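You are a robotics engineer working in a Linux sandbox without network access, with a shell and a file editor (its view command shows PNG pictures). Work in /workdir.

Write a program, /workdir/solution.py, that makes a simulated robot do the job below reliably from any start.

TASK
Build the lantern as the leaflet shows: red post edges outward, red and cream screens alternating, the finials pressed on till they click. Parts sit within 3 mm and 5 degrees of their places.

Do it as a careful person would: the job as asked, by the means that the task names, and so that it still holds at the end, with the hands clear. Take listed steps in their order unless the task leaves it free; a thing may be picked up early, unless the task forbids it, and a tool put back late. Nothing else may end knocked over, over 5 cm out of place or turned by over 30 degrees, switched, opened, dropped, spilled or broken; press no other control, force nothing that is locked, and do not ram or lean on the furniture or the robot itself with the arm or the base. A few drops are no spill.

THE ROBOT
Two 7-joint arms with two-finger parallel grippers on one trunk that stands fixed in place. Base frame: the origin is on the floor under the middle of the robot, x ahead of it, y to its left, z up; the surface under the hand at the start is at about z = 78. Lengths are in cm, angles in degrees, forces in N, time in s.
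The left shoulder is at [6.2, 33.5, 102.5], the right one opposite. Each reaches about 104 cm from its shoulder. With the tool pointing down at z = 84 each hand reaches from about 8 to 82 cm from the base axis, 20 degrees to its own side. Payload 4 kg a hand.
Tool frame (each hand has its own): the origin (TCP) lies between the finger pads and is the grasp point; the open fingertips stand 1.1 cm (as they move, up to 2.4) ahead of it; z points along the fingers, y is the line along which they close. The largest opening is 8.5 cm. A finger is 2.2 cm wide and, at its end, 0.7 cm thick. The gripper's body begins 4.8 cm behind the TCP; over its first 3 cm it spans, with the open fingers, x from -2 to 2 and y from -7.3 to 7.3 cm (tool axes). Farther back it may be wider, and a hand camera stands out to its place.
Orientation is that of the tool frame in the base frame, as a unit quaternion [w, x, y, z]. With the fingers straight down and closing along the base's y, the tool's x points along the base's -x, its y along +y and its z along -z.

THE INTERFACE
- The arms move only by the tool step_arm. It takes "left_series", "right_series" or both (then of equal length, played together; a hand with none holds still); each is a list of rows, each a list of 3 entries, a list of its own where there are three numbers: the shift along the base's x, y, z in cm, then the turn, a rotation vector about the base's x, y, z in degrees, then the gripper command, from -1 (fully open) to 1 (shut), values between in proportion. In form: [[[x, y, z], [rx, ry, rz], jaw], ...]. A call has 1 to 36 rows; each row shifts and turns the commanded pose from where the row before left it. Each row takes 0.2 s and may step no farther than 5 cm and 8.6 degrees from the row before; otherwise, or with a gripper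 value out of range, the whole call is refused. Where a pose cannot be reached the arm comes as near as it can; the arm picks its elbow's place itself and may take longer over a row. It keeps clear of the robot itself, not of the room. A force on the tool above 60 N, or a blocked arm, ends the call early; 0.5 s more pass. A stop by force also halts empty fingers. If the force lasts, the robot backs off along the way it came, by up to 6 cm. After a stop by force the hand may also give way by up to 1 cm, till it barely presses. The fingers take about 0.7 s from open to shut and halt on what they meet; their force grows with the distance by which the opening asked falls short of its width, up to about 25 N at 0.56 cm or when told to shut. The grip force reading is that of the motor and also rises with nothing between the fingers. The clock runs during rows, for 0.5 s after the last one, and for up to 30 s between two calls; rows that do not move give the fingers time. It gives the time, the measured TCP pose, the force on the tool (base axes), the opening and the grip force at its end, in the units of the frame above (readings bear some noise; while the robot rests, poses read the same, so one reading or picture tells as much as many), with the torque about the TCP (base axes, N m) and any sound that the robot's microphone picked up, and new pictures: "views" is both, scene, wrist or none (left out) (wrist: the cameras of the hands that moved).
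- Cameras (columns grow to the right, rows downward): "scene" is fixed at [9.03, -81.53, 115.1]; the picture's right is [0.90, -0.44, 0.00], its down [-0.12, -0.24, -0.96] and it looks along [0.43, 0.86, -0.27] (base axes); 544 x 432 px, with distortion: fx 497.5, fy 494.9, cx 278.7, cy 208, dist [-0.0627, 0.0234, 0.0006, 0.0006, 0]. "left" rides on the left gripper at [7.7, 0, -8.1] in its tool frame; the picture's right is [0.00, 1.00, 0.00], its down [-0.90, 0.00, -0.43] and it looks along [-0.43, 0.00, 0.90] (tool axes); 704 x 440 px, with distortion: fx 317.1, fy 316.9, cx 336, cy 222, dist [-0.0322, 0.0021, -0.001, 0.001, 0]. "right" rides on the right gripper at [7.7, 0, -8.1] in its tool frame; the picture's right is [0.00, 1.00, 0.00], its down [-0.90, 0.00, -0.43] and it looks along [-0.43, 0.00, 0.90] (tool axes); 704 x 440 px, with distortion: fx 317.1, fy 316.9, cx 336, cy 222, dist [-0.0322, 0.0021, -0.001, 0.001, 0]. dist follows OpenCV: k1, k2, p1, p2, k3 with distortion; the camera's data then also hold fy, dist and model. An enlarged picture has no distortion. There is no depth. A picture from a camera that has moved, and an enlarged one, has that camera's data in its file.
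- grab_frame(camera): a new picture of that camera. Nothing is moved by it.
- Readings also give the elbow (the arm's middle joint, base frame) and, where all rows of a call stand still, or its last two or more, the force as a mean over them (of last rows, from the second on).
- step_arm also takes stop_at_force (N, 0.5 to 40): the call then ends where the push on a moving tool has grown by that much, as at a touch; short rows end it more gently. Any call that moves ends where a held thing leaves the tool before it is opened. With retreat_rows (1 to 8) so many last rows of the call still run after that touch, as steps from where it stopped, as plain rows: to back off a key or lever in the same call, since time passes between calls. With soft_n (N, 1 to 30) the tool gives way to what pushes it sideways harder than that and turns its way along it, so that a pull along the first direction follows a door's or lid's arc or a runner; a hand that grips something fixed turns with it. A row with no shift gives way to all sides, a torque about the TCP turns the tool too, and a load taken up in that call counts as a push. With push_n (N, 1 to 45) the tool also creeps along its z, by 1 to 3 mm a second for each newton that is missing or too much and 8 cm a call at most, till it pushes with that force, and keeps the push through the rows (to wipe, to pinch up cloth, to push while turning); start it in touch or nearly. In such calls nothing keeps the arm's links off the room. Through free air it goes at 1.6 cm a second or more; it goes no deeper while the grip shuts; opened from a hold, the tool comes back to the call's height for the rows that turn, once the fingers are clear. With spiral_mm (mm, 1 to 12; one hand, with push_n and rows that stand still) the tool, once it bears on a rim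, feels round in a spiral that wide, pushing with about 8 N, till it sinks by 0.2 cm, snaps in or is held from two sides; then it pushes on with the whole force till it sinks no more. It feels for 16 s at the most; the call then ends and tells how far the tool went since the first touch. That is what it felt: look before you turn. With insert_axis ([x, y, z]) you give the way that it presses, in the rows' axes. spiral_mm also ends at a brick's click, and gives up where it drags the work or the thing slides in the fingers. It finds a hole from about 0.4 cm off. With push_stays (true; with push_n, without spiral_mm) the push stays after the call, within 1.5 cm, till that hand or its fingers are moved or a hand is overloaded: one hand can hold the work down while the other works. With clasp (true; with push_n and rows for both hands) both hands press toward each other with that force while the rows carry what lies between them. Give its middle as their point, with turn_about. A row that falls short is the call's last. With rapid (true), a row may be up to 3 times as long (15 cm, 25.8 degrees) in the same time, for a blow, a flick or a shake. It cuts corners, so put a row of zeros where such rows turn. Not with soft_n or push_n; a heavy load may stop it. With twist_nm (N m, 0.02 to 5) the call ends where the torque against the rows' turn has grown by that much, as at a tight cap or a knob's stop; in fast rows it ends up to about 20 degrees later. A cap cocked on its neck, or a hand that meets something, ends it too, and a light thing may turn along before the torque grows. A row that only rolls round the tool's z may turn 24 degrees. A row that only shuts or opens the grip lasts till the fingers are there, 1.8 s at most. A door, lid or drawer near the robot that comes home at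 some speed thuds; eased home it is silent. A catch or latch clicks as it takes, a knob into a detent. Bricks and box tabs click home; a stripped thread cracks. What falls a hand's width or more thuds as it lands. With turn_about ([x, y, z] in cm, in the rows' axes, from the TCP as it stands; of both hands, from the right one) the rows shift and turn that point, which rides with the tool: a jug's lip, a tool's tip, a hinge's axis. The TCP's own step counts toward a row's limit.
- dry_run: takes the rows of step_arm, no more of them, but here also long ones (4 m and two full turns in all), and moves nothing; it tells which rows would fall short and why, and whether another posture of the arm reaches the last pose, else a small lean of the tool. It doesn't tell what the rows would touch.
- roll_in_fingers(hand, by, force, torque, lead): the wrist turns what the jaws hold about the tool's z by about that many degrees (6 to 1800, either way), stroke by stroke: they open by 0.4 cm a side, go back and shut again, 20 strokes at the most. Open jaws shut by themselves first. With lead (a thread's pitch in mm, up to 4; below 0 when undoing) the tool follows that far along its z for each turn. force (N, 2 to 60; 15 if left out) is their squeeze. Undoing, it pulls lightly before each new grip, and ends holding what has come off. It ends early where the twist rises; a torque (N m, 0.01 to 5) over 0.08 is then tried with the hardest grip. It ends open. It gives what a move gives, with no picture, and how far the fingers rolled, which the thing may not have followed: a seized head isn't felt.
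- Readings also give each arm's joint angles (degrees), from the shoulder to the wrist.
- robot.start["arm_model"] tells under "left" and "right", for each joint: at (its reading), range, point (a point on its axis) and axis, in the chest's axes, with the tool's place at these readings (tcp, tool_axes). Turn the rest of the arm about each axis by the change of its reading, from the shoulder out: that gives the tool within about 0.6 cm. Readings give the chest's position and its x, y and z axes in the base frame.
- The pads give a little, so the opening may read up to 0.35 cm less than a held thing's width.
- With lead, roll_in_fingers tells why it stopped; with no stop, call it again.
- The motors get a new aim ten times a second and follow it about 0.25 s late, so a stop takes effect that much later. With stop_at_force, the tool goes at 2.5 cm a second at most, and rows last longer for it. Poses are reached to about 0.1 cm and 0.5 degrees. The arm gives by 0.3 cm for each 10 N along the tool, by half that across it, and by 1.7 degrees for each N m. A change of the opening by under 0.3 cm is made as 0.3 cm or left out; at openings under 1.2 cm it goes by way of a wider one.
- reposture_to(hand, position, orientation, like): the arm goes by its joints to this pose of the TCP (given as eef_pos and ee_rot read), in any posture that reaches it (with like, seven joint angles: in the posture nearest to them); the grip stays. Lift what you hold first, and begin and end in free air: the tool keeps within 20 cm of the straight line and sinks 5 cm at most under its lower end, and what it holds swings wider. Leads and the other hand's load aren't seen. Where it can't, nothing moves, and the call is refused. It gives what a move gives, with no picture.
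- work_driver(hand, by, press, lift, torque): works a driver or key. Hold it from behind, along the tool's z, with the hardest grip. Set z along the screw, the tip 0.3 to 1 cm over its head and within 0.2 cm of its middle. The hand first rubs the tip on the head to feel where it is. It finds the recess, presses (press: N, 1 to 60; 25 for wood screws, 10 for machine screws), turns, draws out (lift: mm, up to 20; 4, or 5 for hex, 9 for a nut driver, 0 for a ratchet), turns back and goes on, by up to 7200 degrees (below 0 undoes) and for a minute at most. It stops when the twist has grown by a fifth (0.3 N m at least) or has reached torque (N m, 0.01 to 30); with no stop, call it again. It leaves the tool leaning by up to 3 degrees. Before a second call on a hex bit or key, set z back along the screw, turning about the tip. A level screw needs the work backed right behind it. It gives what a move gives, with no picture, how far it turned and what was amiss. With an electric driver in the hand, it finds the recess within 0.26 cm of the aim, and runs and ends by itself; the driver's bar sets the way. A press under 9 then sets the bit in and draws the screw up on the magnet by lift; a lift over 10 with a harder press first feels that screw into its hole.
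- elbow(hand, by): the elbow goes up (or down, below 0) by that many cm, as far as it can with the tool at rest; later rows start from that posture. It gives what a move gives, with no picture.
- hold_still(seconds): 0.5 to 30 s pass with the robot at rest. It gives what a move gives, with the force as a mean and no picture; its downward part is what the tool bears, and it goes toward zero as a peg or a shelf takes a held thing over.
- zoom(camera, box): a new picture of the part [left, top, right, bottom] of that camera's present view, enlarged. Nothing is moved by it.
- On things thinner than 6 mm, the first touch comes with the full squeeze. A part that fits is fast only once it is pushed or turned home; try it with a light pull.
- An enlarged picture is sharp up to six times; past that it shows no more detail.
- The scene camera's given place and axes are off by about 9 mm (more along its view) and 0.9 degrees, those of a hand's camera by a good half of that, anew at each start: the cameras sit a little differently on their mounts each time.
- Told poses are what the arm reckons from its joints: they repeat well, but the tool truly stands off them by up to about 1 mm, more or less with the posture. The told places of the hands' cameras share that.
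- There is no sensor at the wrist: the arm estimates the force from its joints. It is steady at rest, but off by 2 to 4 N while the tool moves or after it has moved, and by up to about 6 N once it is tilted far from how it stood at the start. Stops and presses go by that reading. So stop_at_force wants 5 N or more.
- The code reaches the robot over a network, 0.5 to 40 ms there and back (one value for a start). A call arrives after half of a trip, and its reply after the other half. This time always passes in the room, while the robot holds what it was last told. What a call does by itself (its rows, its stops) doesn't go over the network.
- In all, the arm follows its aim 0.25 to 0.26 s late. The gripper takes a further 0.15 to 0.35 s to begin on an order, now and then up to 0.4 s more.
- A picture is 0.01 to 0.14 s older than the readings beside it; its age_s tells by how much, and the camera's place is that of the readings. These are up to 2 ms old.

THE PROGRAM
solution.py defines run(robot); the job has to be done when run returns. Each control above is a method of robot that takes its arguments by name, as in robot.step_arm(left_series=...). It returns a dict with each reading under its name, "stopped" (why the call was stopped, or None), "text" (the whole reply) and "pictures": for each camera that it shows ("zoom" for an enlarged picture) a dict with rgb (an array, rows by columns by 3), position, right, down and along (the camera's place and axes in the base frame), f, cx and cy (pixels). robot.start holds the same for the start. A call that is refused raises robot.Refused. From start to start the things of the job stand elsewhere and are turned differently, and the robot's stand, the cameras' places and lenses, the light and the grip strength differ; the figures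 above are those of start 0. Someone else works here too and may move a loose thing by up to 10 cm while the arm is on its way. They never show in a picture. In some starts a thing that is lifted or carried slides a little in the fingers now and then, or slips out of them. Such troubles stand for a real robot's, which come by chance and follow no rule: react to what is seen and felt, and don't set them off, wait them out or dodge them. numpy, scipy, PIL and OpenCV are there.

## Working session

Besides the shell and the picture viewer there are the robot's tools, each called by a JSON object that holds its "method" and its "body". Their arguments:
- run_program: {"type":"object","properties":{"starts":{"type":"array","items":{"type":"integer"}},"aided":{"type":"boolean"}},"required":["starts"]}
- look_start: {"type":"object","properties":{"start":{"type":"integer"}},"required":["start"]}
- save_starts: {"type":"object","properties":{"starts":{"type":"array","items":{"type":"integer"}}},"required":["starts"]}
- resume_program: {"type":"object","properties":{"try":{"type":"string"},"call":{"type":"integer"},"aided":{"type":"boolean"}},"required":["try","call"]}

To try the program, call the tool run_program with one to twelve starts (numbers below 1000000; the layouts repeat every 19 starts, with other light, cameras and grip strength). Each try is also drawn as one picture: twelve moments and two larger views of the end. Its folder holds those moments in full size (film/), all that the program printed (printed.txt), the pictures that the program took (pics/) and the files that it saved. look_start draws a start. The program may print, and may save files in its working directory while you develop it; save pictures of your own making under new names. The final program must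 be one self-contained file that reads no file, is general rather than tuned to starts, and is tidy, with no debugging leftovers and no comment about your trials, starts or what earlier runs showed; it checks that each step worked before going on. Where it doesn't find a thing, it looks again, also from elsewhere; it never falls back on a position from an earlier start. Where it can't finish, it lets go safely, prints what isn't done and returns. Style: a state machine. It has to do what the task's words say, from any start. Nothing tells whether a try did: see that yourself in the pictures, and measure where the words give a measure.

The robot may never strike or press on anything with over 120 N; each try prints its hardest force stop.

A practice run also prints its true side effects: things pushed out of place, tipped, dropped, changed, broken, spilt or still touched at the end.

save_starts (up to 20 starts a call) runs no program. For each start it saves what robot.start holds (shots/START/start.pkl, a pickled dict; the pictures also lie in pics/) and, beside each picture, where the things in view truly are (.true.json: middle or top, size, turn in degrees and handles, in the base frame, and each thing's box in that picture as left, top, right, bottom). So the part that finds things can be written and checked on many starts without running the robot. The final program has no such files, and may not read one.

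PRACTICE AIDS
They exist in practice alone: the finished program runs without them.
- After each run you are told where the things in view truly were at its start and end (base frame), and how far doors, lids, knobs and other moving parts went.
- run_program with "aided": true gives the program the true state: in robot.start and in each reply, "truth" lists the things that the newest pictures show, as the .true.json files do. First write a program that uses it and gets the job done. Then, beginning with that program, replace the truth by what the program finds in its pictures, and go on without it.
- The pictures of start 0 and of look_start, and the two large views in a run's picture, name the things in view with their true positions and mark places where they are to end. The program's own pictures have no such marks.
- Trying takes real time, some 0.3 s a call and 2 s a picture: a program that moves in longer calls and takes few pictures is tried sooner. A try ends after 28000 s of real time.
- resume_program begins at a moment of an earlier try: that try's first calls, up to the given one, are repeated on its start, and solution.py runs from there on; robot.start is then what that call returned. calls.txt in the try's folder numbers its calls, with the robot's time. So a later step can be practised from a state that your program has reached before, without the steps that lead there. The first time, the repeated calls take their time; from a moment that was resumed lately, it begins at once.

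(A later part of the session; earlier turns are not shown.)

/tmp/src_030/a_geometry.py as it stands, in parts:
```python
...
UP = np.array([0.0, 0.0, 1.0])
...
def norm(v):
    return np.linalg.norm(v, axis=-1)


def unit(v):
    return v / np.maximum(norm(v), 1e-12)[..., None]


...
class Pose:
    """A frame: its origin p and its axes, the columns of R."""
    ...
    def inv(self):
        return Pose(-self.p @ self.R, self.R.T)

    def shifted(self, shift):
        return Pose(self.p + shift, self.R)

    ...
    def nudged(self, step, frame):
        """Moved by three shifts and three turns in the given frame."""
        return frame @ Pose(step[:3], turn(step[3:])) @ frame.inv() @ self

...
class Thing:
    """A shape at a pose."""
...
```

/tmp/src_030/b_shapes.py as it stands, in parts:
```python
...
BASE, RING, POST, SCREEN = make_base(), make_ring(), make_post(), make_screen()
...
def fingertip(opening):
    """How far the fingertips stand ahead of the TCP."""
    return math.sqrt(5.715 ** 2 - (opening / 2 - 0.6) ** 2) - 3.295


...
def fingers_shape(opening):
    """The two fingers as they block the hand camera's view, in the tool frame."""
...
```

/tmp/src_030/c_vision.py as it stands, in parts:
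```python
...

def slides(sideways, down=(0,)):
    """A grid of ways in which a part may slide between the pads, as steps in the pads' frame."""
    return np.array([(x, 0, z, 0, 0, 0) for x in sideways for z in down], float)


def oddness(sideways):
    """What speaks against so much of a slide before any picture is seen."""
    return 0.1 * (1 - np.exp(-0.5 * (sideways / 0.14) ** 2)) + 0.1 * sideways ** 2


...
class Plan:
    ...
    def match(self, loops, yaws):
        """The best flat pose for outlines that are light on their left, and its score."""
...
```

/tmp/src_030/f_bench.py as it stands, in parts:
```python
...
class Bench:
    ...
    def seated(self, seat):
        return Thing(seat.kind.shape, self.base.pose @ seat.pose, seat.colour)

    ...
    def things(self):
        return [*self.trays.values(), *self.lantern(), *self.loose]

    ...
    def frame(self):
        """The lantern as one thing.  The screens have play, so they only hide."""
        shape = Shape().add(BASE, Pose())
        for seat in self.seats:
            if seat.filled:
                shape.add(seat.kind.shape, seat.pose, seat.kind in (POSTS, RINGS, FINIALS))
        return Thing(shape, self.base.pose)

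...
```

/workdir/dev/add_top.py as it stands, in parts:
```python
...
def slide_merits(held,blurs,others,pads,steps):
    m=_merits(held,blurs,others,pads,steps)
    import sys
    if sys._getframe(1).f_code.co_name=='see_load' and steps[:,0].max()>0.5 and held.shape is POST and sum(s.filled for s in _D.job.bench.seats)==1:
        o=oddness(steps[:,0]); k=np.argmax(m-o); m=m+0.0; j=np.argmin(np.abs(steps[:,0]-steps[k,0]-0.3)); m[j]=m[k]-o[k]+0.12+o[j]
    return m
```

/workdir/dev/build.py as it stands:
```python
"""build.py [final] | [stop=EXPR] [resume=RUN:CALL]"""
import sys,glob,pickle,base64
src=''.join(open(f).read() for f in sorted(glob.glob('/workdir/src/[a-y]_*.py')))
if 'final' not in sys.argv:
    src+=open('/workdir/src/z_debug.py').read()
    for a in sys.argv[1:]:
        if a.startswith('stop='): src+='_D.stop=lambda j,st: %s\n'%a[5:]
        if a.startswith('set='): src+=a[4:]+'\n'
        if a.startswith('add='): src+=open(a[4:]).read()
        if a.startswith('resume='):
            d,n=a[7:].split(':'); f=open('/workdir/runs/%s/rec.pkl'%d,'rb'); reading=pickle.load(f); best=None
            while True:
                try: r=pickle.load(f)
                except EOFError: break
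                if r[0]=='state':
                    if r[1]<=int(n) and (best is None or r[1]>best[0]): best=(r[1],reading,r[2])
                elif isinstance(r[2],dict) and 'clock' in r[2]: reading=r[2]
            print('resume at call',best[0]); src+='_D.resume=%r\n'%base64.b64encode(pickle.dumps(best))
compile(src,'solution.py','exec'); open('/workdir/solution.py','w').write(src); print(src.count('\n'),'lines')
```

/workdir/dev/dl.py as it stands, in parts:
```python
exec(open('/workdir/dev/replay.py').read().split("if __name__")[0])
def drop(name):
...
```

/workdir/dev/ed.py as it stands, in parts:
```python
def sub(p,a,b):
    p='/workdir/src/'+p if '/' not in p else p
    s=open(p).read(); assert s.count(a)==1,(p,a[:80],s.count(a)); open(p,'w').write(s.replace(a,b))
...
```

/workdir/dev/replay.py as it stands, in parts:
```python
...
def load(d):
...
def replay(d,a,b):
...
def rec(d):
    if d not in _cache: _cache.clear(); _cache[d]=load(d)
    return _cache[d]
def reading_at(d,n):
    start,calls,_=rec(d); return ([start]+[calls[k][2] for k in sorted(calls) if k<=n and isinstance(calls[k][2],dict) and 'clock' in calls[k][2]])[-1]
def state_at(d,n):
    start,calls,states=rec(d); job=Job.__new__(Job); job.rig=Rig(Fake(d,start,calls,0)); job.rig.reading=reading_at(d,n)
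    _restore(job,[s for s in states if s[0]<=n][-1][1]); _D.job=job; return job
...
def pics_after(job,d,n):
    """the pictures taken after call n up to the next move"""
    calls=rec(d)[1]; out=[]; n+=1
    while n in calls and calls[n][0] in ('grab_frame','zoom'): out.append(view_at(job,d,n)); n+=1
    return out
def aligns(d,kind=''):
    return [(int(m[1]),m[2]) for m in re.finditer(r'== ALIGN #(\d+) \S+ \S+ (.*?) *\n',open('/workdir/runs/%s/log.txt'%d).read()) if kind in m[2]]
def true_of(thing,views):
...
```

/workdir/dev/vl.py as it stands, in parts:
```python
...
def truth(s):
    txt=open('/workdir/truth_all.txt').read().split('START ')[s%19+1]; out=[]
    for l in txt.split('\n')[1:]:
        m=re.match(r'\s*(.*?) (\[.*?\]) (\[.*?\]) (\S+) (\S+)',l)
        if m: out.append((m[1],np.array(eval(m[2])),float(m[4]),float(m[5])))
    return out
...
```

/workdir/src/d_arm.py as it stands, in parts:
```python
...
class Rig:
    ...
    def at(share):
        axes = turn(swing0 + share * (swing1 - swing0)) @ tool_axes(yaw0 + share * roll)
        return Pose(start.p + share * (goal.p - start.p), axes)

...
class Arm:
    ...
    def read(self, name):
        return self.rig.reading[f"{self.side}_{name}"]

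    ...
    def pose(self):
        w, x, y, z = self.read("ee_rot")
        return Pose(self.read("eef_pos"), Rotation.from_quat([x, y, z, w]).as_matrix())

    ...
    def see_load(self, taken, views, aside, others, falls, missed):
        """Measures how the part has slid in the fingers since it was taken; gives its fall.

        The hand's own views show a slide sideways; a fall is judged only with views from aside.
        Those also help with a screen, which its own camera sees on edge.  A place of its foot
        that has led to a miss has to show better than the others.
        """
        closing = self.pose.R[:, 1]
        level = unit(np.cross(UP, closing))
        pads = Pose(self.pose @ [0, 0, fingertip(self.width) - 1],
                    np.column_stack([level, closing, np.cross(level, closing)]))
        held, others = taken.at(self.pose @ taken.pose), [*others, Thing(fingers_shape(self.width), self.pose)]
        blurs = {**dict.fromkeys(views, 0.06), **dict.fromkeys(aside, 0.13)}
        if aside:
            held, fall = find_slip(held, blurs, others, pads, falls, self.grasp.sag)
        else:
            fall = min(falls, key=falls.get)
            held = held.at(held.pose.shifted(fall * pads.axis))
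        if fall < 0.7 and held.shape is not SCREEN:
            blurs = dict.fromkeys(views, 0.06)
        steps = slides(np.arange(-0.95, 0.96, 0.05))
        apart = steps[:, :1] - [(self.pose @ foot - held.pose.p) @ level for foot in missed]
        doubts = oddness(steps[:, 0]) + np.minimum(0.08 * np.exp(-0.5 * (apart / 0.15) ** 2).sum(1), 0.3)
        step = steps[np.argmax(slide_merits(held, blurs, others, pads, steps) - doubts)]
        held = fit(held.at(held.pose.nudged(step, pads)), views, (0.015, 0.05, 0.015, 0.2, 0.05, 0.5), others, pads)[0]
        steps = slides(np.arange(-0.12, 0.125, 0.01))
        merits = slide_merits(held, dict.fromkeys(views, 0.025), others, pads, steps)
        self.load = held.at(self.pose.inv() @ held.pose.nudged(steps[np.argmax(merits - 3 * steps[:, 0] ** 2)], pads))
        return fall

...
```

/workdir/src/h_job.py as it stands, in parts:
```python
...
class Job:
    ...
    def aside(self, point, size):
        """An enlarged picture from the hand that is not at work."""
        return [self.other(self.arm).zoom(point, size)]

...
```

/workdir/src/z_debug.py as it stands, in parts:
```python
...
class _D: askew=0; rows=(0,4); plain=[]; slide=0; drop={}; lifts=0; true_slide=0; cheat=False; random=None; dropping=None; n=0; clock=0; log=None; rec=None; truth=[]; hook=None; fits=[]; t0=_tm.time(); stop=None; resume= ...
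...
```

```bash
cd /workdir; for s in 96 98 100 101 103 105; do echo "## $s"; grep "^==\|SETBACK\|MISS\|INJECT" runs/033_start$s/log.txt | awk '/^== TAKE/{printf "TAKE(%s,%s,%s) ", $3,$(NF-2),$NF; next} /^== (RELAY|HANDOVER|RECOVER)/{printf "%s%s ", $2,$3; next} /MISS/{printf "MISS%s ", $4; next} /SETBACK/{printf "[%s %s %s %s] ", $3,$4,$5,$6; next} /INJECT/{printf "INJ "; next} /^== CHECK/{printf "ok\n"}'; done | cut -c1-420
```

```text
## 96
TAKE(#48,0.0,True) ok
TAKE(#85,0.0,True) MISS1 MISS2 ok
TAKE(#125,0.0,True) ok
TAKE(#147,0.0,True) INJ [the part slipped out] RECOVER#157 TAKE(#167,12.0,False) [the post lies otherwise] RECOVER#171 TAKE(#171,12.0,False) HANDOVER#179 RELAY#179 TAKE(#182,1.0,False) HANDOVER#190 MISS1 ok
TAKE(#231,0.0,True) ok
TAKE(#253,0.0,True) ok
TAKE(#274,0.0,True) ok
## 98
TAKE(#48,0.0,True) ok
TAKE(#84,0.0,True) MISS1 MISS2 ok
TAKE(#124,0.0,True) ok
TAKE(#146,0.0,True) INJ [the part slipped out] RECOVER#156 TAKE(#166,0.0,True) MISS1 ok
TAKE(#196,0.0,True) ok
TAKE(#218,0.0,True) MISS1 MISS2 ok
TAKE(#257,0.0,True) ok
## 100
TAKE(#48,0.0,True) ok
TAKE(#71,0.0,True) MISS1 MISS2 ok
TAKE(#110,0.0,True) ok
TAKE(#131,0.0,True) INJ [the part slipped out] RECOVER#141 TAKE(#181,0.0,True) ok
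TAKE(#202,0.0,True) ok
TAKE(#223,0.0,True) ok
TAKE(#244,0.0,True) [the post is not] RECOVER#248 TAKE(#258,12.0,False) HANDOVER#266 RELAY#266 TAKE(#269,0.0,False) HANDOVER#277 MISS1 ok
## 101
TAKE(#47,0.0,True) ok
TAKE(#84,0.0,True) MISS1 MISS2 MISS3 MISS4 MISS5 ok
TAKE(#151,0.0,True) ok
TAKE(#173,0.0,True) INJ [the part slipped out] RECOVER#183 TAKE(#223,0.0,True) ok
TAKE(#245,0.0,True) ok
TAKE(#267,0.0,True) ok
TAKE(#288,0.0,True) [the post is not] RECOVER#292 TAKE(#362,12.0,False) HANDOVER#370 RELAY#370 TAKE(#373,0.0,False) HANDOVER#381 ok
## 103
TAKE(#47,0.0,True) ok
TAKE(#84,0.0,True) MISS1 MISS2 MISS3 ok
TAKE(#133,0.0,True) ok
TAKE(#155,0.0,True) INJ [the part slipped out] RECOVER#165 TAKE(#175,0.0,True) ok
TAKE(#196,0.0,True) ok
TAKE(#217,0.0,True) ok
TAKE(#238,0.0,True) ok
## 105
TAKE(#46,0.2,True) ok
TAKE(#81,0.0,True) MISS1 MISS2 ok
TAKE(#123,0.0,True) ok
TAKE(#145,0.0,True) INJ [the part slipped out] RECOVER#155 TAKE(#175,12.0,False) HANDOVER#183 RELAY#183 TAKE(#186,0.8,False) HANDOVER#194 MISS1 MISS2 MISS3 MISS4 MISS5 MISS6 MISS7 ok
TAKE(#289,0.0,True) ok
TAKE(#311,0.0,True) [the part slipped out] RECOVER#321 TAKE(#331,0.0,True) ok
TAKE(#353,12.0,False) HANDOVER#361 RELAY#361 TAKE(#364,0.0,False) [the post lies otherwise] RECOVER#368 TAKE(#368,0.0,False) HANDOVER#376 MISS1 MISS2 MISS3 MISS4 ok
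```

```bash
cd /workdir; awk '/^== HANDOVER #194/,/^== CHECK/' runs/033_start105/log.txt | grep -v "^  #\|TRUE\|^== \(CARRY\|ALIGN\|INSERT\)" | cut -c1-210 | head -48; echo; awk '/^== HANDOVER #376/,/^== CHECK/' runs/033_start105/log.txt | grep -v "^  #\|TRUE\|^== \(CARRY\|ALIGN\|INSERT\)\|refit" | cut -c1-210 | head -24; for p in "96 190" "100 277" "101 381"; do set -- $p; echo $1;  awk "/^== HANDOVER #$2/,/^== CHECK/" runs/033_start$1/log.txt | grep "see_load\|fit_loose\|MISS" | cut -c1-210; done
```

```text
== HANDOVER #194 t346 real560 post@60 
      fit_loose [] 0.79 POST [ 35.48 -14.47  96.12] az125 ln31.7 ERR[-0.03  0.01  0.21] tyaw124.0 ttilt31
      see_load [0.62] ('POST [57.48  1.97 87.41] az45 ln0.3 ERR[ 0.16 -0.3   0.16] tyaw45.0 ttilt1', 'fall 0.00', 'slid', array([ 0.15, -0.01,  0.04]), array([-0.08, -0.01, -0.07]))
      refit_base [0.73] (True, 'BASE [51.48 -3.5  80.7 ] az-15 ln0.0 ERR[-0.12 -0.    0.05] tyaw105.0 ttilt0')
      lower [] h 2.29 foot [-0.03  0.02]
      lower [] h 1.65 foot [0.02 0.07]
      withdraw [] MISS 1 sunk 0.00 falls {np.float64(0.16): np.float64(0.02), np.float64(1.66): 0.1}
      see_load [0.65] ('POST [56.98  2.22 87.24] az45 ln0.4 ERR[ 0.03 -0.19 -0.01] tyaw45.0 ttilt1', 'fall 0.16', 'slid', array([-0.03, -0.02,  0.19]), array([-0.13,  0.  ,  0.08]))
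      refit_base [0.72] (True, 'BASE [51.48 -3.47 80.7 ] az-15 ln0.0 ERR[-0.12  0.03  0.05] tyaw105.0 ttilt0')
      lower [] h 2.27 foot [-0.   -0.04]
      lower [] h 1.47 foot [ 0.03 -0.04]
      withdraw [] MISS 2 sunk 0.16 falls {np.float64(0.13): np.float64(0.0)}
      see_load [0.68] ('POST [57.24  2.14 87.38] az45 ln0.1 ERR[ 0.14 -0.15  0.03] tyaw45.0 ttilt1', 'fall 0.13', 'slid', array([ 0.02, -0.01,  0.17]), array([-0.07, -0.  ,  0.02]))
      refit_base [0.74] (True, 'BASE [51.52 -3.46 80.7 ] az-15 ln0.0 ERR[-0.08  0.04  0.05] tyaw105.0 ttilt0')
      lower [] h 2.30 foot [0.02 0.01]
      lower [] h 1.53 foot [0.06 0.02]
      withdraw [] MISS 3 sunk 0.13 falls {np.float64(0.16): np.float64(0.0)}
      see_load [0.68] ('POST [57.2   2.21 87.32] az45 ln0.1 ERR[ 0.1  -0.18 -0.03] tyaw45.0 ttilt1', 'fall 0.16', 'slid', array([-0.02, -0.02,  0.19]), array([-0.06,  0.  ,  0.06]))
      refit_base [0.75] (True, 'BASE [51.53 -3.49 80.7 ] az-15 ln0.0 ERR[-0.07  0.01  0.05] tyaw105.0 ttilt0')
      lower [] h 2.30 foot [-0.11  0.06]
      lower [] h 1.50 foot [-0.07  0.07]
      withdraw [] MISS 4 sunk 0.16 falls {np.float64(0.16): np.float64(0.0)}
      see_load [0.38] ('POST [57.77  1.47 87.35] az45 ln0.2 ERR[ 0.66 -0.81 -0.  ] tyaw45.0 ttilt1', 'fall 0.16', 'slid', array([0.83, 0.05, 0.2 ]), array([-0.16, -0.  ,  0.08]))
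      refit_base [0.73] (True, 'BASE [51.48 -3.47 80.7 ] az-15 ln0.0 ERR[-0.12  0.03  0.05] tyaw105.0 ttilt0')
      lower [] h 2.26 foot [-0.06  0.02]
      lower [] h 1.47 foot [-0.01 -0.02]
      withdraw [] MISS 5 sunk 0.16 falls {np.float64(0.13): np.float64(0.0)}
      see_load [0.64] ('POST [56.66  2.83 87.4 ] az45 ln0.1 ERR[ 0.05 -0.17  0.05] tyaw45.0 ttilt1', 'fall 0.13', 'slid', array([ 0.01, -0.02,  0.17]), array([-0.03, -0.  , -0.01]))
      refit_base [0.72] (True, 'BASE [51.51 -3.47 80.7 ] az-15 ln0.0 ERR[-0.09  0.03  0.05] tyaw105.0 ttilt0')
      lower [] h 2.24 foot [ 0.01 -0.15]
      lower [] h 1.50 foot [ 0.05 -0.09]
      withdraw [] MISS 6 sunk 0.13 falls {np.float64(0.13): np.float64(0.0)}
      see_load [0.65] ('POST [57.18  2.05 87.41] az45 ln0.4 ERR[ 0.06 -0.21  0.06] tyaw45.0 ttilt0', 'fall 0.13', 'slid', array([-0.  ,  0.  ,  0.16]), array([-0.09,  0.  ,  0.08]))
      refit_base [0.73] (True, 'BASE [51.46 -3.49 80.7 ] az-15 ln0.0 ERR[-0.14  0.01  0.05] tyaw105.0 ttilt0')
      lower [] h 2.29 foot [0.09 0.07]
      lower [] h 1.51 foot [0.14 0.09]
      withdraw [] MISS 7 sunk 0.13 falls {np.float64(0.14): np.float64(0.0)}
      see_load [0.59] ('POST [56.75  2.49 87.36] az44 ln0.1 ERR[-0.24  0.19  0.01] tyaw45.0 ttilt1', 'fall 0.14', 'slid', array([-0.49,  0.01,  0.18]), array([0.02, 0.  , 0.27]))
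      refit_base [0.74] (True, 'BASE [51.48 -3.49 80.7 ] az-15 ln0.0 ERR[-0.12  0.01  0.05] tyaw105.0 ttilt0')
      lower [] h 2.27 foot [-0.02  0.02]
      lower [] h 0.65 foot [-0.06  0.07]
      lower [] h 0.12 foot [-0.03  0.07]
      refit_base [0.64] (True, 'BASE [51.53 -3.45 80.7 ] az-15 ln0.0 ERR[-0.07  0.05  0.05] tyaw105.0 ttilt0')
== CHECK #286 t469 real795 post@60 

== HANDOVER #376 t631 real1058 post@180 
      fit_loose [] 0.80 POST [ 35.76 -13.53  94.8 ] az156 ln33.7 ERR[-0.04  0.06  0.27] tyaw155.0 ttilt33
      see_load [0.56] ('POST [43.9  -1.19 87.39] az165 ln0.2 ERR[0.03 0.26 0.14] tyaw164.0 ttilt1', 'fall 0.00', 'slid', array([ 0.16, -0.01, -0.04]), array([ 0.03, -0.  , -0.14]))
      lower [] h 2.32 foot [-0.01 -0.09]
      lower [] h 1.68 foot [-0.   -0.03]
      withdraw [] MISS 1 sunk 0.00 falls {np.float64(0.18): np.float64(0.02), np.float64(1.68): 0.1}
      see_load [0.65] ('POST [43.75 -1.62 87.25] az164 ln0.2 ERR[-0.02  0.13  0.  ] tyaw164.0 ttilt1', 'fall 0.18', 'slid', array([ 0.02, -0.01,  0.13]), array([ 0.02,  0.  , -0.06]))
      lower [] h 2.25 foot [-0.03 -0.05]
      lower [] h 1.50 foot [0.01 0.03]
      withdraw [] MISS 2 sunk 0.18 falls {np.float64(0.18): np.float64(0.0)}
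      see_load [0.67] ('POST [43.73 -1.63 87.38] az165 ln0.3 ERR[-0.03  0.07  0.03] tyaw165.0 ttilt1', 'fall 0.18', 'slid', array([ 0.  , -0.03,  0.14]), array([ 0.09, -0.  , -0.11]))
      lower [] h 2.32 foot [-0.    0.02]
      lower [] h 1.50 foot [-0.07  0.05]
      withdraw [] MISS 3 sunk 0.18 falls {np.float64(0.18): np.float64(0.0)}
      see_load [0.64] ('POST [43.81 -1.39 87.35] az165 ln0.1 ERR[-0.06  0.16  0.  ] tyaw164.0 ttilt1', 'fall 0.18', 'slid', array([ 0.07, -0.02,  0.13]), array([ 0.08,  0.  , -0.07]))
      lower [] h 2.23 foot [-0.05 -0.1 ]
      lower [] h 1.50 foot [ 0.   -0.06]
      withdraw [] MISS 4 sunk 0.18 falls {np.float64(0.18): np.float64(0.0)}
      see_load [0.64] ('POST [43.6  -2.05 87.42] az164 ln0.1 ERR[-0.18 -0.3  -0.03] tyaw164.0 ttilt1', 'fall 0.18', 'slid', array([-0.52, -0.02,  0.13]), array([ 0.13, -0.  ,  0.26]))
      lower [] h 2.24 foot [-0.02 -0.03]
      lower [] h 0.59 foot [-0.02 -0.07]
      lower [] h 0.15 foot [ 0.04 -0.03]
== CHECK #442 t726 real1222 post@180 
96
      fit_loose [] 0.79 POST [ 35.67 -13.53  95.23] az-89 ln51.7 ERR[ 0.04 -0.07  0.06] tyaw163.0 ttilt52
      see_load [0.68] ('POST [ 45.8  -12.1   87.33] az-123 ln0.1 ERR[-0.02 -0.08  0.08] tyaw-123.0 ttilt0', 'fall 0.00', 'slid', array([ 0.07,  0.03, -0.01]), array([-0.19, -0.01,  0.27]))
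      withdraw [] MISS 1 sunk 0.00 falls {np.float64(0.1): np.float64(0.01)}
      see_load [0.71] ('POST [ 45.54 -11.95  87.27] az-122 ln0.2 ERR[-0.09 -0.02  0.02] tyaw-122.0 ttilt0', 'fall 0.10', 'slid', array([-0.1 ,  0.04,  0.09]), array([-0.3 , -0.01,  0.22]))
100
      fit_loose [] 0.82 POST [36.12  0.53 94.14] az-35 ln44.6 ERR[-0.02 -0.1   0.05] tyaw-35.0 ttilt45
      see_load [0.75] ('POST [37.48  1.03 87.35] az157 ln0.1 ERR[-0.02  0.08  0.1 ] tyaw157.0 ttilt0', 'fall 0.00', 'slid', array([ 0.05, -0.03,  0.03]), array([-0.12, -0.01, -0.12]))
      withdraw [] MISS 1 sunk 0.00 falls {np.float64(0.09): np.float64(0.01)}
      see_load [0.78] ('POST [37.43  0.89 87.32] az157 ln0.1 ERR[-0.06  0.03 -0.03] tyaw157.0 ttilt0', 'fall 0.09', 'slid', array([-0.07, -0.04,  0.11]), array([-0.  , -0.01, -0.03]))
101
      fit_loose [] 0.81 POST [35.99 13.64 94.27] az-127 ln30.7 ERR[ 0.07 -0.05  0.  ] tyaw-127.0 ttilt31
      see_load [0.82] ('POST [42.16 -1.65 87.36] az151 ln0.1 ERR[-0.03 -0.03  0.01] tyaw151.0 ttilt0', 'fall 0.00', 'slid', array([ 0.05, -0.02,  0.04]), array([0.1 , 0.01, 0.2 ]))
```

```bash
cd /workdir; cat dev/replay.py | head -70; sed -n 248,285p src/c_vision.py; grep -n "def nudged" -A8 src/a_geometry.py; grep -n "^== \(CARRY\|ALIGN\)" runs/033_start105/log.txt | sed -n 9,26p | tr '\n' ' ' | cut -c1-900
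```

```text
"""replay.py RUN FROM TO [k] : replays a recorded run offline from the last saved state before call FROM; draws all fits made between calls FROM..TO"""
import sys,glob,pickle,os,numpy as np
from PIL import Image
exec(open('/workdir/dev/vl.py').read())
exec(compile(open('/workdir/src/z_debug.py').read(),'z_debug','exec'))
def load(d):
    f=open('/workdir/runs/%s/rec.pkl'%d,'rb'); start=pickle.load(f); calls={}; states=[]; n=0
    while True:
        try: r=pickle.load(f)
        except Exception: break
        if r[0]=='state': states.append(r[1:])
        elif r[0]=='resume': n=r[1]; calls[n]=('x',{},r[2][0]); states.append((n,r[2][1]))
        else: n+=1; calls[n]=r
    return start,calls,states
class End(BaseException): pass
class Fake:
    class Refused(Exception): pass
    def __init__(s,d,start,calls,last): s.d,s.start,s.calls,s.last=d,start,calls,last
    def __getattr__(s,name):
        def f(**a):
            n=_D.n
            if n>s.last or n not in s.calls: raise End
            nm,_,r=s.calls[n]
            if nm!=name: print('DIVERGED at',n,name,'vs',nm); raise End
            if isinstance(r,str): raise s.Refused(r)
            r=dict(r); r['pictures']={k:dict(v,rgb=cv2.imdecode(np.frombuffer(v['rgb'],'uint8'),1)) for k,v in r['pictures'].items()}
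            return r
        return f
def job_at(d,n,last=1e9):
    start,calls,states=load(d); robot=Fake(d,start,calls,last); ok=[s for s in states if s[0]<=n]
    if not ok: _D.n=0; job=Job(robot); st=State.SURVEY
    else:
        _D.n,blob=ok[-1]; job=Job.__new__(Job); job.rig=Rig(robot)
        job.rig.reading=[calls[k][2] for k in sorted(calls) if k<=_D.n and isinstance(calls[k][2],dict) and 'clock' in calls[k][2]][-1]; st=_restore(job,blob)
    _D.job=job; return job,st
def replay(d,a,b):
    job,st=job_at(d,a,b); out=[]
    _D.hook=lambda t,s,views,others: out.append((_D.n,t,s,views,others)) if _D.n>=a else None
    first=Job.survey
    if st is not State.SURVEY:
        def once(self): Job.survey=first; return st
        Job.survey=once
    try: job.run()
    except End: pass
    return job,out
_D.log=open('/tmp/replay.txt','w')
if __name__=='__main__' and len(sys.argv)>3 and sys.argv[0].endswith('replay.py'):
    job,out=replay(sys.argv[1],int(sys.argv[2]),int(sys.argv[3])); ims=[];labels=[]
    pick=eval(sys.argv[4]) if len(sys.argv)>4 else None
    for i,(n,t,s,views,others) in enumerate(out):
        print(i,n,_nm(t),round(s,2),_ps(t.pose))
        if pick is None or i in pick:
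            for v in views[-2:]: ims.append(draw(v,[t],others)); labels.append('%d #%d %s %.2f'%(i,n,_nm(t),s))
    sheet(ims[:8],2,labels=labels)
_cache={}
def rec(d):
    if d not in _cache: _cache.clear(); _cache[d]=load(d)
    return _cache[d]
def reading_at(d,n):
    start,calls,_=rec(d); return ([start]+[calls[k][2] for k in sorted(calls) if k<=n and isinstance(calls[k][2],dict) and 'clock' in calls[k][2]])[-1]
def state_at(d,n):
    start,calls,states=rec(d); job=Job.__new__(Job); job.rig=Rig(Fake(d,start,calls,0)); job.rig.reading=reading_at(d,n)
    _restore(job,[s for s in states if s[0]<=n][-1][1]); _D.job=job; return job
def view_at(job,d,n):
    name,a,r=rec(d)[1][n]; keep=job.rig.reading; job.rig.reading=reading_at(d,n); p=list(r['pictures'].values())[0]
    v=job.arms[a['camera']].view_of(dict(p,rgb=cv2.imdecode(np.frombuffer(p['rgb'],'uint8'),1))); job.rig.reading=keep; v.side=a['camera']; v.n=n; v.truth=r.get('truth'); return v
def pics_after(job,d,n):
    """the pictures taken after call n up to the next move"""
    calls=rec(d)[1]; out=[]; n+=1
    while n in calls and calls[n][0] in ('grab_frame','zoom'): out.append(view_at(job,d,n)); n+=1

def find_slip(thing, blurs, others, pads, falls, deepest):
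    """Where a held part has slid to, and how far down that is.

    falls are the likely ones, each with what speaks against it.  Any other fall has to show
    much better than all of those.
    """
    local = slides(np.arange(-0.9, 0.91, 0.05), np.arange(-0.5, 0.49, 0.1))
    finds = []
    for middle in np.arange(-0.5, deepest + 0.6):
        anchor, down = thing.pose.shifted(middle * pads.axis), middle + local[:, 2]
        merits = slide_merits(thing.at(anchor), blurs, others, pads, local) - oddness(local[:, 0])
        finds.append((merits.max() - 0.14, anchor.nudged(local[merits.argmax()], pads), down[merits.argmax()]))
        for fall, doubt in falls.items():
            like = np.where(np.abs(down - fall) < 0.6, merits - doubt, -9)
            finds.append((like.max(), thing.pose.shifted(fall * pads.axis), fall))
    _, pose, fall = max(finds, key=lambda each: each[0])
    return thing.at(pose), fall


def sweep(thing, view, others):
    """Slides and turns an upright thing over the table; gives it at the places where the view
    shows its edges best."""
    cell, count = 0.5, 24
    light = cv2.GaussianBlur(np.log(view.rgb + 12), (0, 0), max(0.8, 0.3 * cell * view.scale(thing.middle)))
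    down, right = (slope.mean(-1) for slope in np.gradient(light, axis=(0, 1)))
    slope = np.float32(np.stack([right, down, 0 * down], -1) / np.hypot(np.hypot(right, down), 0.03)[..., None])
    shifts = np.array([(x, y, 0) for x, y in itertools.product(cell * np.arange(-count, count + 1), repeat=2)])
    yaws, scores = np.arange(-30, 30, 3), []
    for yaw in yaws:
        turned = thing.at(thing.pose.spun(yaw))
        points, tangents = thing.shape.outline(turned.pose.inv() @ view.eye, 0.6)
        points, tangents = turned.pose @ points, tangents @ turned.pose.R.T
        some = np.flatnonzero(~turned.hides(points, view.eye, -0.03))
        some = some[::1 + len(some) // 220]
        places = points[some] + shifts[:, None]
        pixels = view.project(places)
        along = unit(view.project(places + 0.05 * tangents[some]) - pixels)
115:    def nudged(self, step, frame):
116-        """Moved by three shifts and three turns in the given frame."""
117-        return frame @ Pose(step[:3], turn(step[3:])) @ frame.inv() @ self
118-
119-    def angle_to(self, other):
120-        return float(norm(rotvec_of(self.R.T @ other.R)))
121-
122-    @property
123-    def yaw(self):
212:== CARRY #131 t211 real352 post@-60  214:== ALIGN #133 t216 real361 post@-60  250:== CARRY #153 t243 real404 post@60  327:== CARRY #208 t370 real603 post@60  330:== ALIGN #212 t378 real617 post@60  346:== CARRY #220 t388 real639 post@60  348:== ALIGN #222 t390 real643 post@60  363:== CARRY #229 t399 real660 post@60  365:== ALIGN #231 t401 real665 post@60  380:== CARRY #238 t410 real682 post@60  382:== ALIGN #240 t412 real685 post@60  397:== CARRY #247 t420 real702 post@60  399:== ALIGN #249 t423 real706 post@60  414:== CARRY #256 t432 real723 post@60  416:== ALIGN #258 t434 real727 post@60  431:==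 CARRY #265 t442 real745 post@60  433:== ALIGN #267 t445 real749 post@60  448:== CARRY #274 t454 real767 post@60  
```

```bash
cd /workdir; cat > /tmp/t40.py <<'EOF'
import sys; sys.argv=['x']
exec(open('/workdir/dev/replay.py').read())
import re
def case(d,n):
    calls=rec(d)[1]; job=state_at(d,n); m=n+1
    while calls[m][0] not in ('grab_frame','zoom'): m+=1
    job.rig.reading=reading_at(d,m); vs=pics_after(job,d,m-1); arm=job.arm
    views=[v for v in vs if v.side==arm.side]; aside=[v for v in vs if v.side!=arm.side]
    _D.truth=views[0].truth or _D.truth
    fall=min(job.falls,key=job.falls.get)
    closing=arm.pose.R[:,1]; level=unit(np.cross(UP,closing))
    pads=Pose(arm.pose@[0,0,fingertip(arm.width)-1],np.column_stack([level,closing,np.cross(level,closing)]))
    held=job.taken.at(arm.pose@job.taken.pose); held=held.at(held.pose.shifted(fall*pads.axis))
    others=[*job.bench.things(),Thing(fingers_shape(arm.width),arm.pose)]
    T=_D.truth.get('things',[]) if isinstance(_D.truth,dict) else _D.truth
    a=min([a for a in T if 'post' in a['name']],key=lambda a:norm(np.array(a['centre'])-held.middle))
    true_mid=(np.array(a['centre'])-held.pose@[-.13,0,6.25])@level
    xs=np.arange(-0.6,0.61,0.03); ts=np.arange(-3,3.1,0.5)
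    steps=np.array([(x,0,0,0,t,0) for x in xs for t in ts])
    out='%s %d fall %.2f truemid %.2f aside.closing %.2f |'%(d[-3:],n,fall,true_mid,abs(unit(aside[0].eye-held.middle)@closing) if aside else 0)
    for name,blurs in (('hand',dict.fromkeys(views,0.04)),('both',{**dict.fromkeys(views,0.04),**dict.fromkeys(aside,0.1)})):
        mer=slide_merits(held,blurs,others,pads,steps); k=np.argmax(mer-oddness(steps[:,0])-0.01*steps[:,4]**2); z=np.flatnonzero(steps[:,4]==0); k0=z[np.argmax((mer-oddness(steps[:,0]))[z])]
        p=held.pose.nudged(steps[k],pads)
        out+=' %s x%.2f t%.1f m%.2f (flat x%.2f m%.2f) mid %.2f foot %.2f |'%(name,steps[k,0],steps[k,4],mer[k],steps[k0,0],mer[k0],(p@[0,0,6.25]-held.pose@[0,0,6.25])@level,(p.p-held.pose.p)@level)
    print(out)
for d,lo,hi in (('033_start105',208,240),('033_start105',385,430),('033_start96',200,225),('033_start100',285,310),('033_start101',390,405),('031_start105',226,260),('033_start98',150,250)):
    for l in open('/workdir/runs/%s/log.txt'%d):
        m=re.match(r'== CARRY #(\d+)',l)
        if m and lo<=int(m[1])<=hi:
            try: case(d,int(m[1]))
            except Exception as e: print(d,m[1],repr(e)[:100])
EOF
timeout 280 python3 /tmp/t40.py
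```

```text
105 208 fall 0.00 truemid -0.18 aside.closing 0.30 | hand x0.03 t-2.0 m0.51 (flat x0.12 m0.39) mid -0.05 foot -0.26 | both x0.03 t-2.0 m1.11 (flat x0.12 m1.02) mid -0.05 foot -0.26 |
105 220 fall 0.16 truemid -0.19 aside.closing 0.30 | hand x-0.12 t-1.5 m0.52 (flat x-0.06 m0.38) mid -0.18 foot -0.35 | both x-0.12 t-1.5 m0.94 (flat x-0.06 m0.84) mid -0.18 foot -0.35 |
105 229 fall 0.13 truemid -0.19 aside.closing 0.30 | hand x-0.06 t-1.5 m0.55 (flat x0.00 m0.47) mid -0.12 foot -0.28 | both x-0.06 t-1.5 m0.95 (flat x0.00 m0.90) mid -0.12 foot -0.28 |
105 238 fall 0.16 truemid -0.22 aside.closing 0.30 | hand x-0.12 t-1.5 m0.56 (flat x-0.03 m0.43) mid -0.18 foot -0.35 | both x-0.09 t-1.0 m0.93 (flat x-0.03 m0.85) mid -0.13 foot -0.24 |
105 391 fall 0.00 truemid -0.10 aside.closing 0.30 | hand x0.36 t2.5 m0.53 (flat x0.18 m0.31) mid 0.45 foot 0.72 | both x0.03 t-2.0 m1.20 (flat x0.12 m1.07) mid -0.04 foot -0.26 |
105 403 fall 0.18 truemid -0.10 aside.closing 0.29 | hand x0.03 t0.5 m0.40 (flat x0.00 m0.37) mid 0.05 foot 0.10 | both x0.03 t0.5 m0.91 (flat x0.00 m0.88) mid 0.05 foot 0.10 |
105 412 fall 0.18 truemid -0.06 aside.closing 0.29 | hand x0.03 t0.5 m0.39 (flat x0.00 m0.35) mid 0.05 foot 0.10 | both x0.03 t0.5 m0.85 (flat x0.00 m0.82) mid 0.05 foot 0.10 |
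105 421 fall 0.18 truemid -0.08 aside.closing 0.29 | hand x-0.06 t-1.5 m0.40 (flat x0.06 m0.37) mid -0.12 foot -0.28 | both x-0.03 t-1.0 m0.85 (flat x0.06 m0.85) mid -0.07 foot -0.18 |
105 430 fall 0.18 truemid -0.19 aside.closing 0.29 | hand x0.06 t0.0 m0.39 (flat x0.06 m0.39) mid 0.06 foot 0.06 | both x0.06 t0.0 m0.87 (flat x0.06 m0.87) mid 0.06 foot 0.06 |
t96 204 fall 0.00 truemid 0.05 aside.closing 0.72 | hand x0.12 t0.0 m0.54 (flat x0.12 m0.54) mid 0.12 foot 0.12 | both x0.09 t0.0 m1.51 (flat x0.09 m1.51) mid 0.09 foot 0.09 |
t96 216 fall 0.10 truemid -0.02 aside.closing 0.72 | hand x0.03 t0.5 m0.52 (flat x0.06 m0.47) mid 0.05 foot 0.10 | both x0.00 t0.0 m0.95 (flat x0.00 m0.95) mid 0.00 foot 0.00 |
100 291 fall 0.00 truemid -0.03 aside.closing 0.43 | hand x0.06 t-1.0 m0.60 (flat x0.00 m0.47) mid 0.02 foot -0.09 | both x0.06 t-0.5 m1.69 (flat x0.00 m1.57) mid 0.04 foot -0.01 |
100 303 fall 0.09 truemid -0.07 aside.closing 0.42 | hand x-0.06 t-0.5 m0.56 (flat x-0.09 m0.50) mid -0.08 foot -0.13 | both x-0.06 t-0.5 m1.19 (flat x-0.09 m1.10) mid -0.08 foot -0.13 |
101 395 fall 0.00 truemid 0.07 aside.closing 0.52 | hand x0.00 t0.0 m0.75 (flat x0.00 m0.75) mid -0.00 foot -0.00 | both x0.00 t0.0 m1.59 (flat x0.00 m1.59) mid -0.00 foot -0.00 |
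105 226 fall 0.00 truemid 0.03 aside.closing 0.89 | hand x0.00 t-1.5 m0.45 (flat x0.12 m0.34) mid -0.06 foot -0.22 | both x0.03 t-1.0 m1.36 (flat x-0.03 m1.12) mid -0.01 foot -0.12 |
105 238 fall 0.01 truemid -0.04 aside.closing 0.89 | hand x0.06 t-1.5 m0.42 (flat x0.12 m0.34) mid 0.00 foot -0.16 | both x0.06 t-1.5 m0.88 (flat x-0.03 m0.63) mid 0.00 foot -0.16 |
105 247 fall 0.01 truemid -0.06 aside.closing 0.89 | hand x0.00 t-1.5 m0.39 (flat x0.12 m0.32) mid -0.06 foot -0.22 | both x0.06 t-1.5 m0.87 (flat x-0.03 m0.65) mid 0.00 foot -0.16 |
105 256 fall 0.01 truemid 0.01 aside.closing 0.89 | hand x0.00 t-1.5 m0.43 (flat x0.12 m0.35) mid -0.06 foot -0.22 | both x0.06 t-1.5 m0.86 (flat x-0.03 m0.61) mid 0.00 foot -0.16 |
t98 154 fall 0.00 truemid -7.70 aside.closing 0.00 | hand x0.06 t-0.5 m0.09 (flat x0.03 m0.07) mid 0.04 foot -0.01 | both x0.06 t-0.5 m0.09 (flat x0.03 m0.07) mid 0.04 foot -0.01 |
t98 174 fall 0.00 truemid -0.06 aside.closing 0.70 | hand x0.03 t-0.5 m0.47 (flat x0.06 m0.42) mid 0.01 foot -0.04 | both x0.03 t-0.5 m0.87 (flat x0.03 m0.78) mid 0.01 foot -0.04 |
t98 183 fall -0.04 truemid -0.08 aside.closing 0.71 | hand x0.09 t-1.0 m0.47 (flat x0.12 m0.38) mid 0.05 foot -0.06 | both x0.06 t-0.5 m0.85 (flat x0.06 m0.75) mid 0.04 foot -0.01 |
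t98 204 fall 0.00 truemid -0.00 aside.closing 0.47 | hand x0.09 t-1.0 m0.56 (flat x0.00 m0.37) mid 0.05 foot -0.06 | both x0.09 t-1.0 m0.96 (flat x-0.06 m0.81) mid 0.05 foot -0.06 |
t98 226 fall 0.00 truemid -0.01 aside.closing 0.94 | hand x0.03 t-0.5 m0.69 (flat x0.06 m0.56) mid 0.01 foot -0.04 | both x0.03 t-0.5 m1.26 (flat x0.06 m1.15) mid 0.01 foot -0.04 |
t98 235 fall -0.03 truemid -0.03 aside.closing 0.94 | hand x0.09 t-1.0 m0.71 (flat x0.12 m0.53) mid 0.05 foot -0.06 | both x0.09 t-1.0 m1.28 (flat x0.12 m1.05) mid 0.05 foot -0.06 |
t98 244 fall -0.01 truemid 0.01 aside.closing 0.93 | hand x0.06 t-1.0 m0.73 (flat x0.06 m0.54) mid 0.02 foot -0.09 | both x0.09 t-0.5 m1.32 (flat x0.06 m1.14) mid 0.07 foot 0.02 |
```

```bash
cd /workdir; rm -rf /tmp/src_033; cp -r src /tmp/src_033; python3 - <<'EOF'
exec(open('/workdir/dev/ed.py').read())
sub('c_vision.py','''def slides(sideways, down=(0,)):
    """A grid of ways in which a part may slide between the pads, as steps in the pads' frame."""
    return np.array([(x, 0, z, 0, 0, 0) for x in sideways for z in down], float)''','''def slides(sideways, down=(0,), tilts=(0,)):
    """A grid of ways in which a part may slide between the pads, as steps in the pads' frame."""
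    return np.array([(x, 0, z, 0, tilt, 0) for x in sideways for z in down for tilt in tilts], float)''')
sub('d_arm.py','''        Those also help with a screen, which its own camera sees on edge.  A place of its foot
        that has led to a miss has to show better than the others.
''','''        Those also help with a screen, which its own camera sees on edge.  After a miss a post may
        be found to hang aslant, and a place of the foot that missed has to show better than the others.
''')
sub('d_arm.py','''        steps = slides(np.arange(-0.95, 0.96, 0.05))
        apart = steps[:, :1] - [(self.pose @ foot - held.pose.p) @ level for foot in missed]
        doubts = oddness(steps[:, 0]) + np.minimum(0.08 * np.exp(-0.5 * (apart / 0.15) ** 2).sum(1), 0.3)
''','''        tilts = np.arange(-3, 3.1, 0.5) if missed and held.shape is POST else (0,)
        steps = slides(np.arange(-0.95, 0.96, 0.05), tilts=tilts)
        feet = np.array([held.pose.nudged(step, pads).p @ level for step in steps])
        apart = feet[:, None] - [self.pose @ foot @ level for foot in missed]
        doubts = np.minimum(0.08 * np.exp(-0.5 * (apart / 0.15) ** 2).sum(1), 0.3)
        doubts += oddness(steps[:, 0]) + 0.01 * steps[:, 4] ** 2
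''')
EOF
cat > /tmp/t41.py <<'EOF'
import sys; ARG=sys.argv[1:]; sys.argv=['x']
exec(open('/workdir/dev/replay.py').read())
import re
_slides=slides
def est(d,n,missed,flat):
    global slides
    slides=(lambda s,down=(0,),tilts=(0,):_slides(s,down)) if flat else _slides
    calls=rec(d)[1]; job=state_at(d,n); m=n+1
    while calls[m][0] not in ('grab_frame','zoom'): m+=1
    job.rig.reading=reading_at(d,m); vs=pics_after(job,d,m-1); arm=job.arm
    views=[v for v in vs if v.side==arm.side]; aside=[v for v in vs if v.side!=arm.side]
    falls={f:v for f,v in job.falls.items()}
    arm.see_load(job.taken,views,aside,job.bench.things(),falls,missed)
    return arm.load.pose.p[0]
for d in ARG:
    L=[l for l in open('/workdir/runs/%s/log.txt'%d) if l.startswith('==')]
    grip=[]
    for l in L:
        w=l.split()
        if w[1] in('TAKE','HANDOVER','RECOVER'): grip=[]
        if w[1]=='CARRY' and w[5].startswith('post'): grip.append(int(w[2][1:]))
        if w[1]=='NEXT' and len(grip)>1:
            j=state_at(d,int(w[2][1:])); target=(j.goal.inv()@j.bench.seated(j.seat).pose.p)[0]
            missed=[]; out=''
            for n in grip[1:5]:
                missed.append(state_at(d,n).arm.load.pose.p)
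                out+=' [miss %.2f flat %.2f tilt %.2f]'%(missed[-1][0]-target,est(d,n,missed,1)-target,est(d,n,missed,0)-target)
            print(d,grip[0],len(grip)-1,out,flush=True); grip=[]
EOF
A=$(grep -l "MISS" runs/0{29,31,33}_*/log.txt | cut -d/ -f2); set -- $A; n=$#; h=$((n/2)); (OMP_NUM_THREADS=1 timeout 250 python3 /tmp/t41.py ${@:1:$h} > /tmp/o1 2>&1 & OMP_NUM_THREADS=1 timeout 250 python3 /tmp/t41.py ${@:$((h+1))} > /tmp/o2 2>&1; wait); cat /tmp/o1 /tmp/o2 | cut -c1-190
```

```text
029_start75 183 1  [miss 0.12 flat 0.07 tilt 0.07]
031_start101 281 1  [miss -6.86 flat -6.87 tilt -6.87]
031_start104 185 1  [miss 0.08 flat 0.08 tilt 0.06]
031_start98 178 2  [miss 0.04 flat 0.04 tilt -0.12] [miss 0.03 flat -0.07 tilt -0.12]
031_start99 100 1  [miss 0.42 flat 0.04 tilt 0.04]
033_start100 79 2  [miss 0.29 flat -0.06 tilt -0.07] [miss 0.30 flat -0.00 tilt -0.00]
033_start100 291 1  [miss 0.16 flat 0.05 tilt 0.02]
033_start101 92 5  [miss 0.11 flat 0.02 tilt -0.04] [miss 0.38 flat 0.02 tilt -0.06] [miss 0.34 flat 0.02 tilt -0.03] [miss 0.38 flat -0.30 tilt -0.31]
033_start103 92 3  [miss 0.18 flat -0.02 tilt -0.06] [miss 0.35 flat -0.03 tilt -0.06] [miss 0.35 flat -0.07 tilt -0.06]
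033_start105 91 2  [miss 0.31 flat -0.06 tilt -0.06] [miss 0.28 flat -0.06 tilt -0.06]
033_start105 208 7  [miss 0.63 flat 0.45 tilt 0.17] [miss 0.45 flat 0.50 tilt 0.19] [miss 0.50 flat 0.46 tilt 0.20] [miss 0.46 flat 1.31 tilt 0.17]
033_start105 391 4  [miss 0.73 flat 0.58 tilt 0.30] [miss 0.58 flat 0.57 tilt 0.27] [miss 0.57 flat 0.63 tilt 0.14] [miss 0.63 flat 0.05 tilt 0.27]
033_start96 93 2  [miss 0.26 flat -0.06 tilt -0.06] [miss 0.29 flat -0.07 tilt -0.07]
033_start96 204 1  [miss 0.18 flat 0.02 tilt 0.02]
033_start98 92 2  [miss 0.28 flat -0.08 tilt -0.26] [miss 0.26 flat -0.08 tilt -0.26]
033_start98 174 1  [miss -0.09 flat -0.04 tilt -0.13]
033_start98 226 2  [miss 0.07 flat 0.12 tilt -0.04] [miss 0.12 flat 0.01 tilt -0.09]
```

```bash
cd /workdir; python3 dev/build.py final; python3 /tmp/unused.py 2>&1 | head; awk 'length>120' solution.py | wc -l; grep -n "_D\b\|truth\|open(\|pickle" solution.py | head; cp solution.py dev/solution_034.py; rm -rf /tmp/src_034; cp -r src /tmp/src_034; python3 -c "import solution; print('ok')"; sed -n 1,30p solution.py
```

```text
2864 lines
unused method Job survey
unused method Job choose
unused method Job take
unused method Job handover
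unused method Job relay
unused method Job carry
unused method Job align
unused method Job examine
unused method Job check
unused method Job press
0
ok
"""Builds the six-sided lantern in the leaflet's order.

Candle, posts, red screens, cream screens, top ring, finials.  Things are found by fitting
their outlines to the pictures of the hand cameras, whose mounts are measured first.  Every
part is looked at before it is taken, in the fingers before it is set in, and again after.
A part that has been moved or has fallen is searched for; a fallen post or screen is passed
from hand to hand to bring it upright.  Lengths are in cm, angles in degrees, forces in N.
"""
import contextlib
import copy
import enum
import functools
import itertools
import math

import cv2
import numpy as np
from scipy import ndimage
from scipy.spatial.transform import Rotation

# ------------------------------------------------------------------------------ geometry

UP = np.array([0.0, 0.0, 1.0])
TOOL_DOWN = np.diag([-1.0, 1.0, -1.0])


def vec(*values):
    return np.array(values, float)
```

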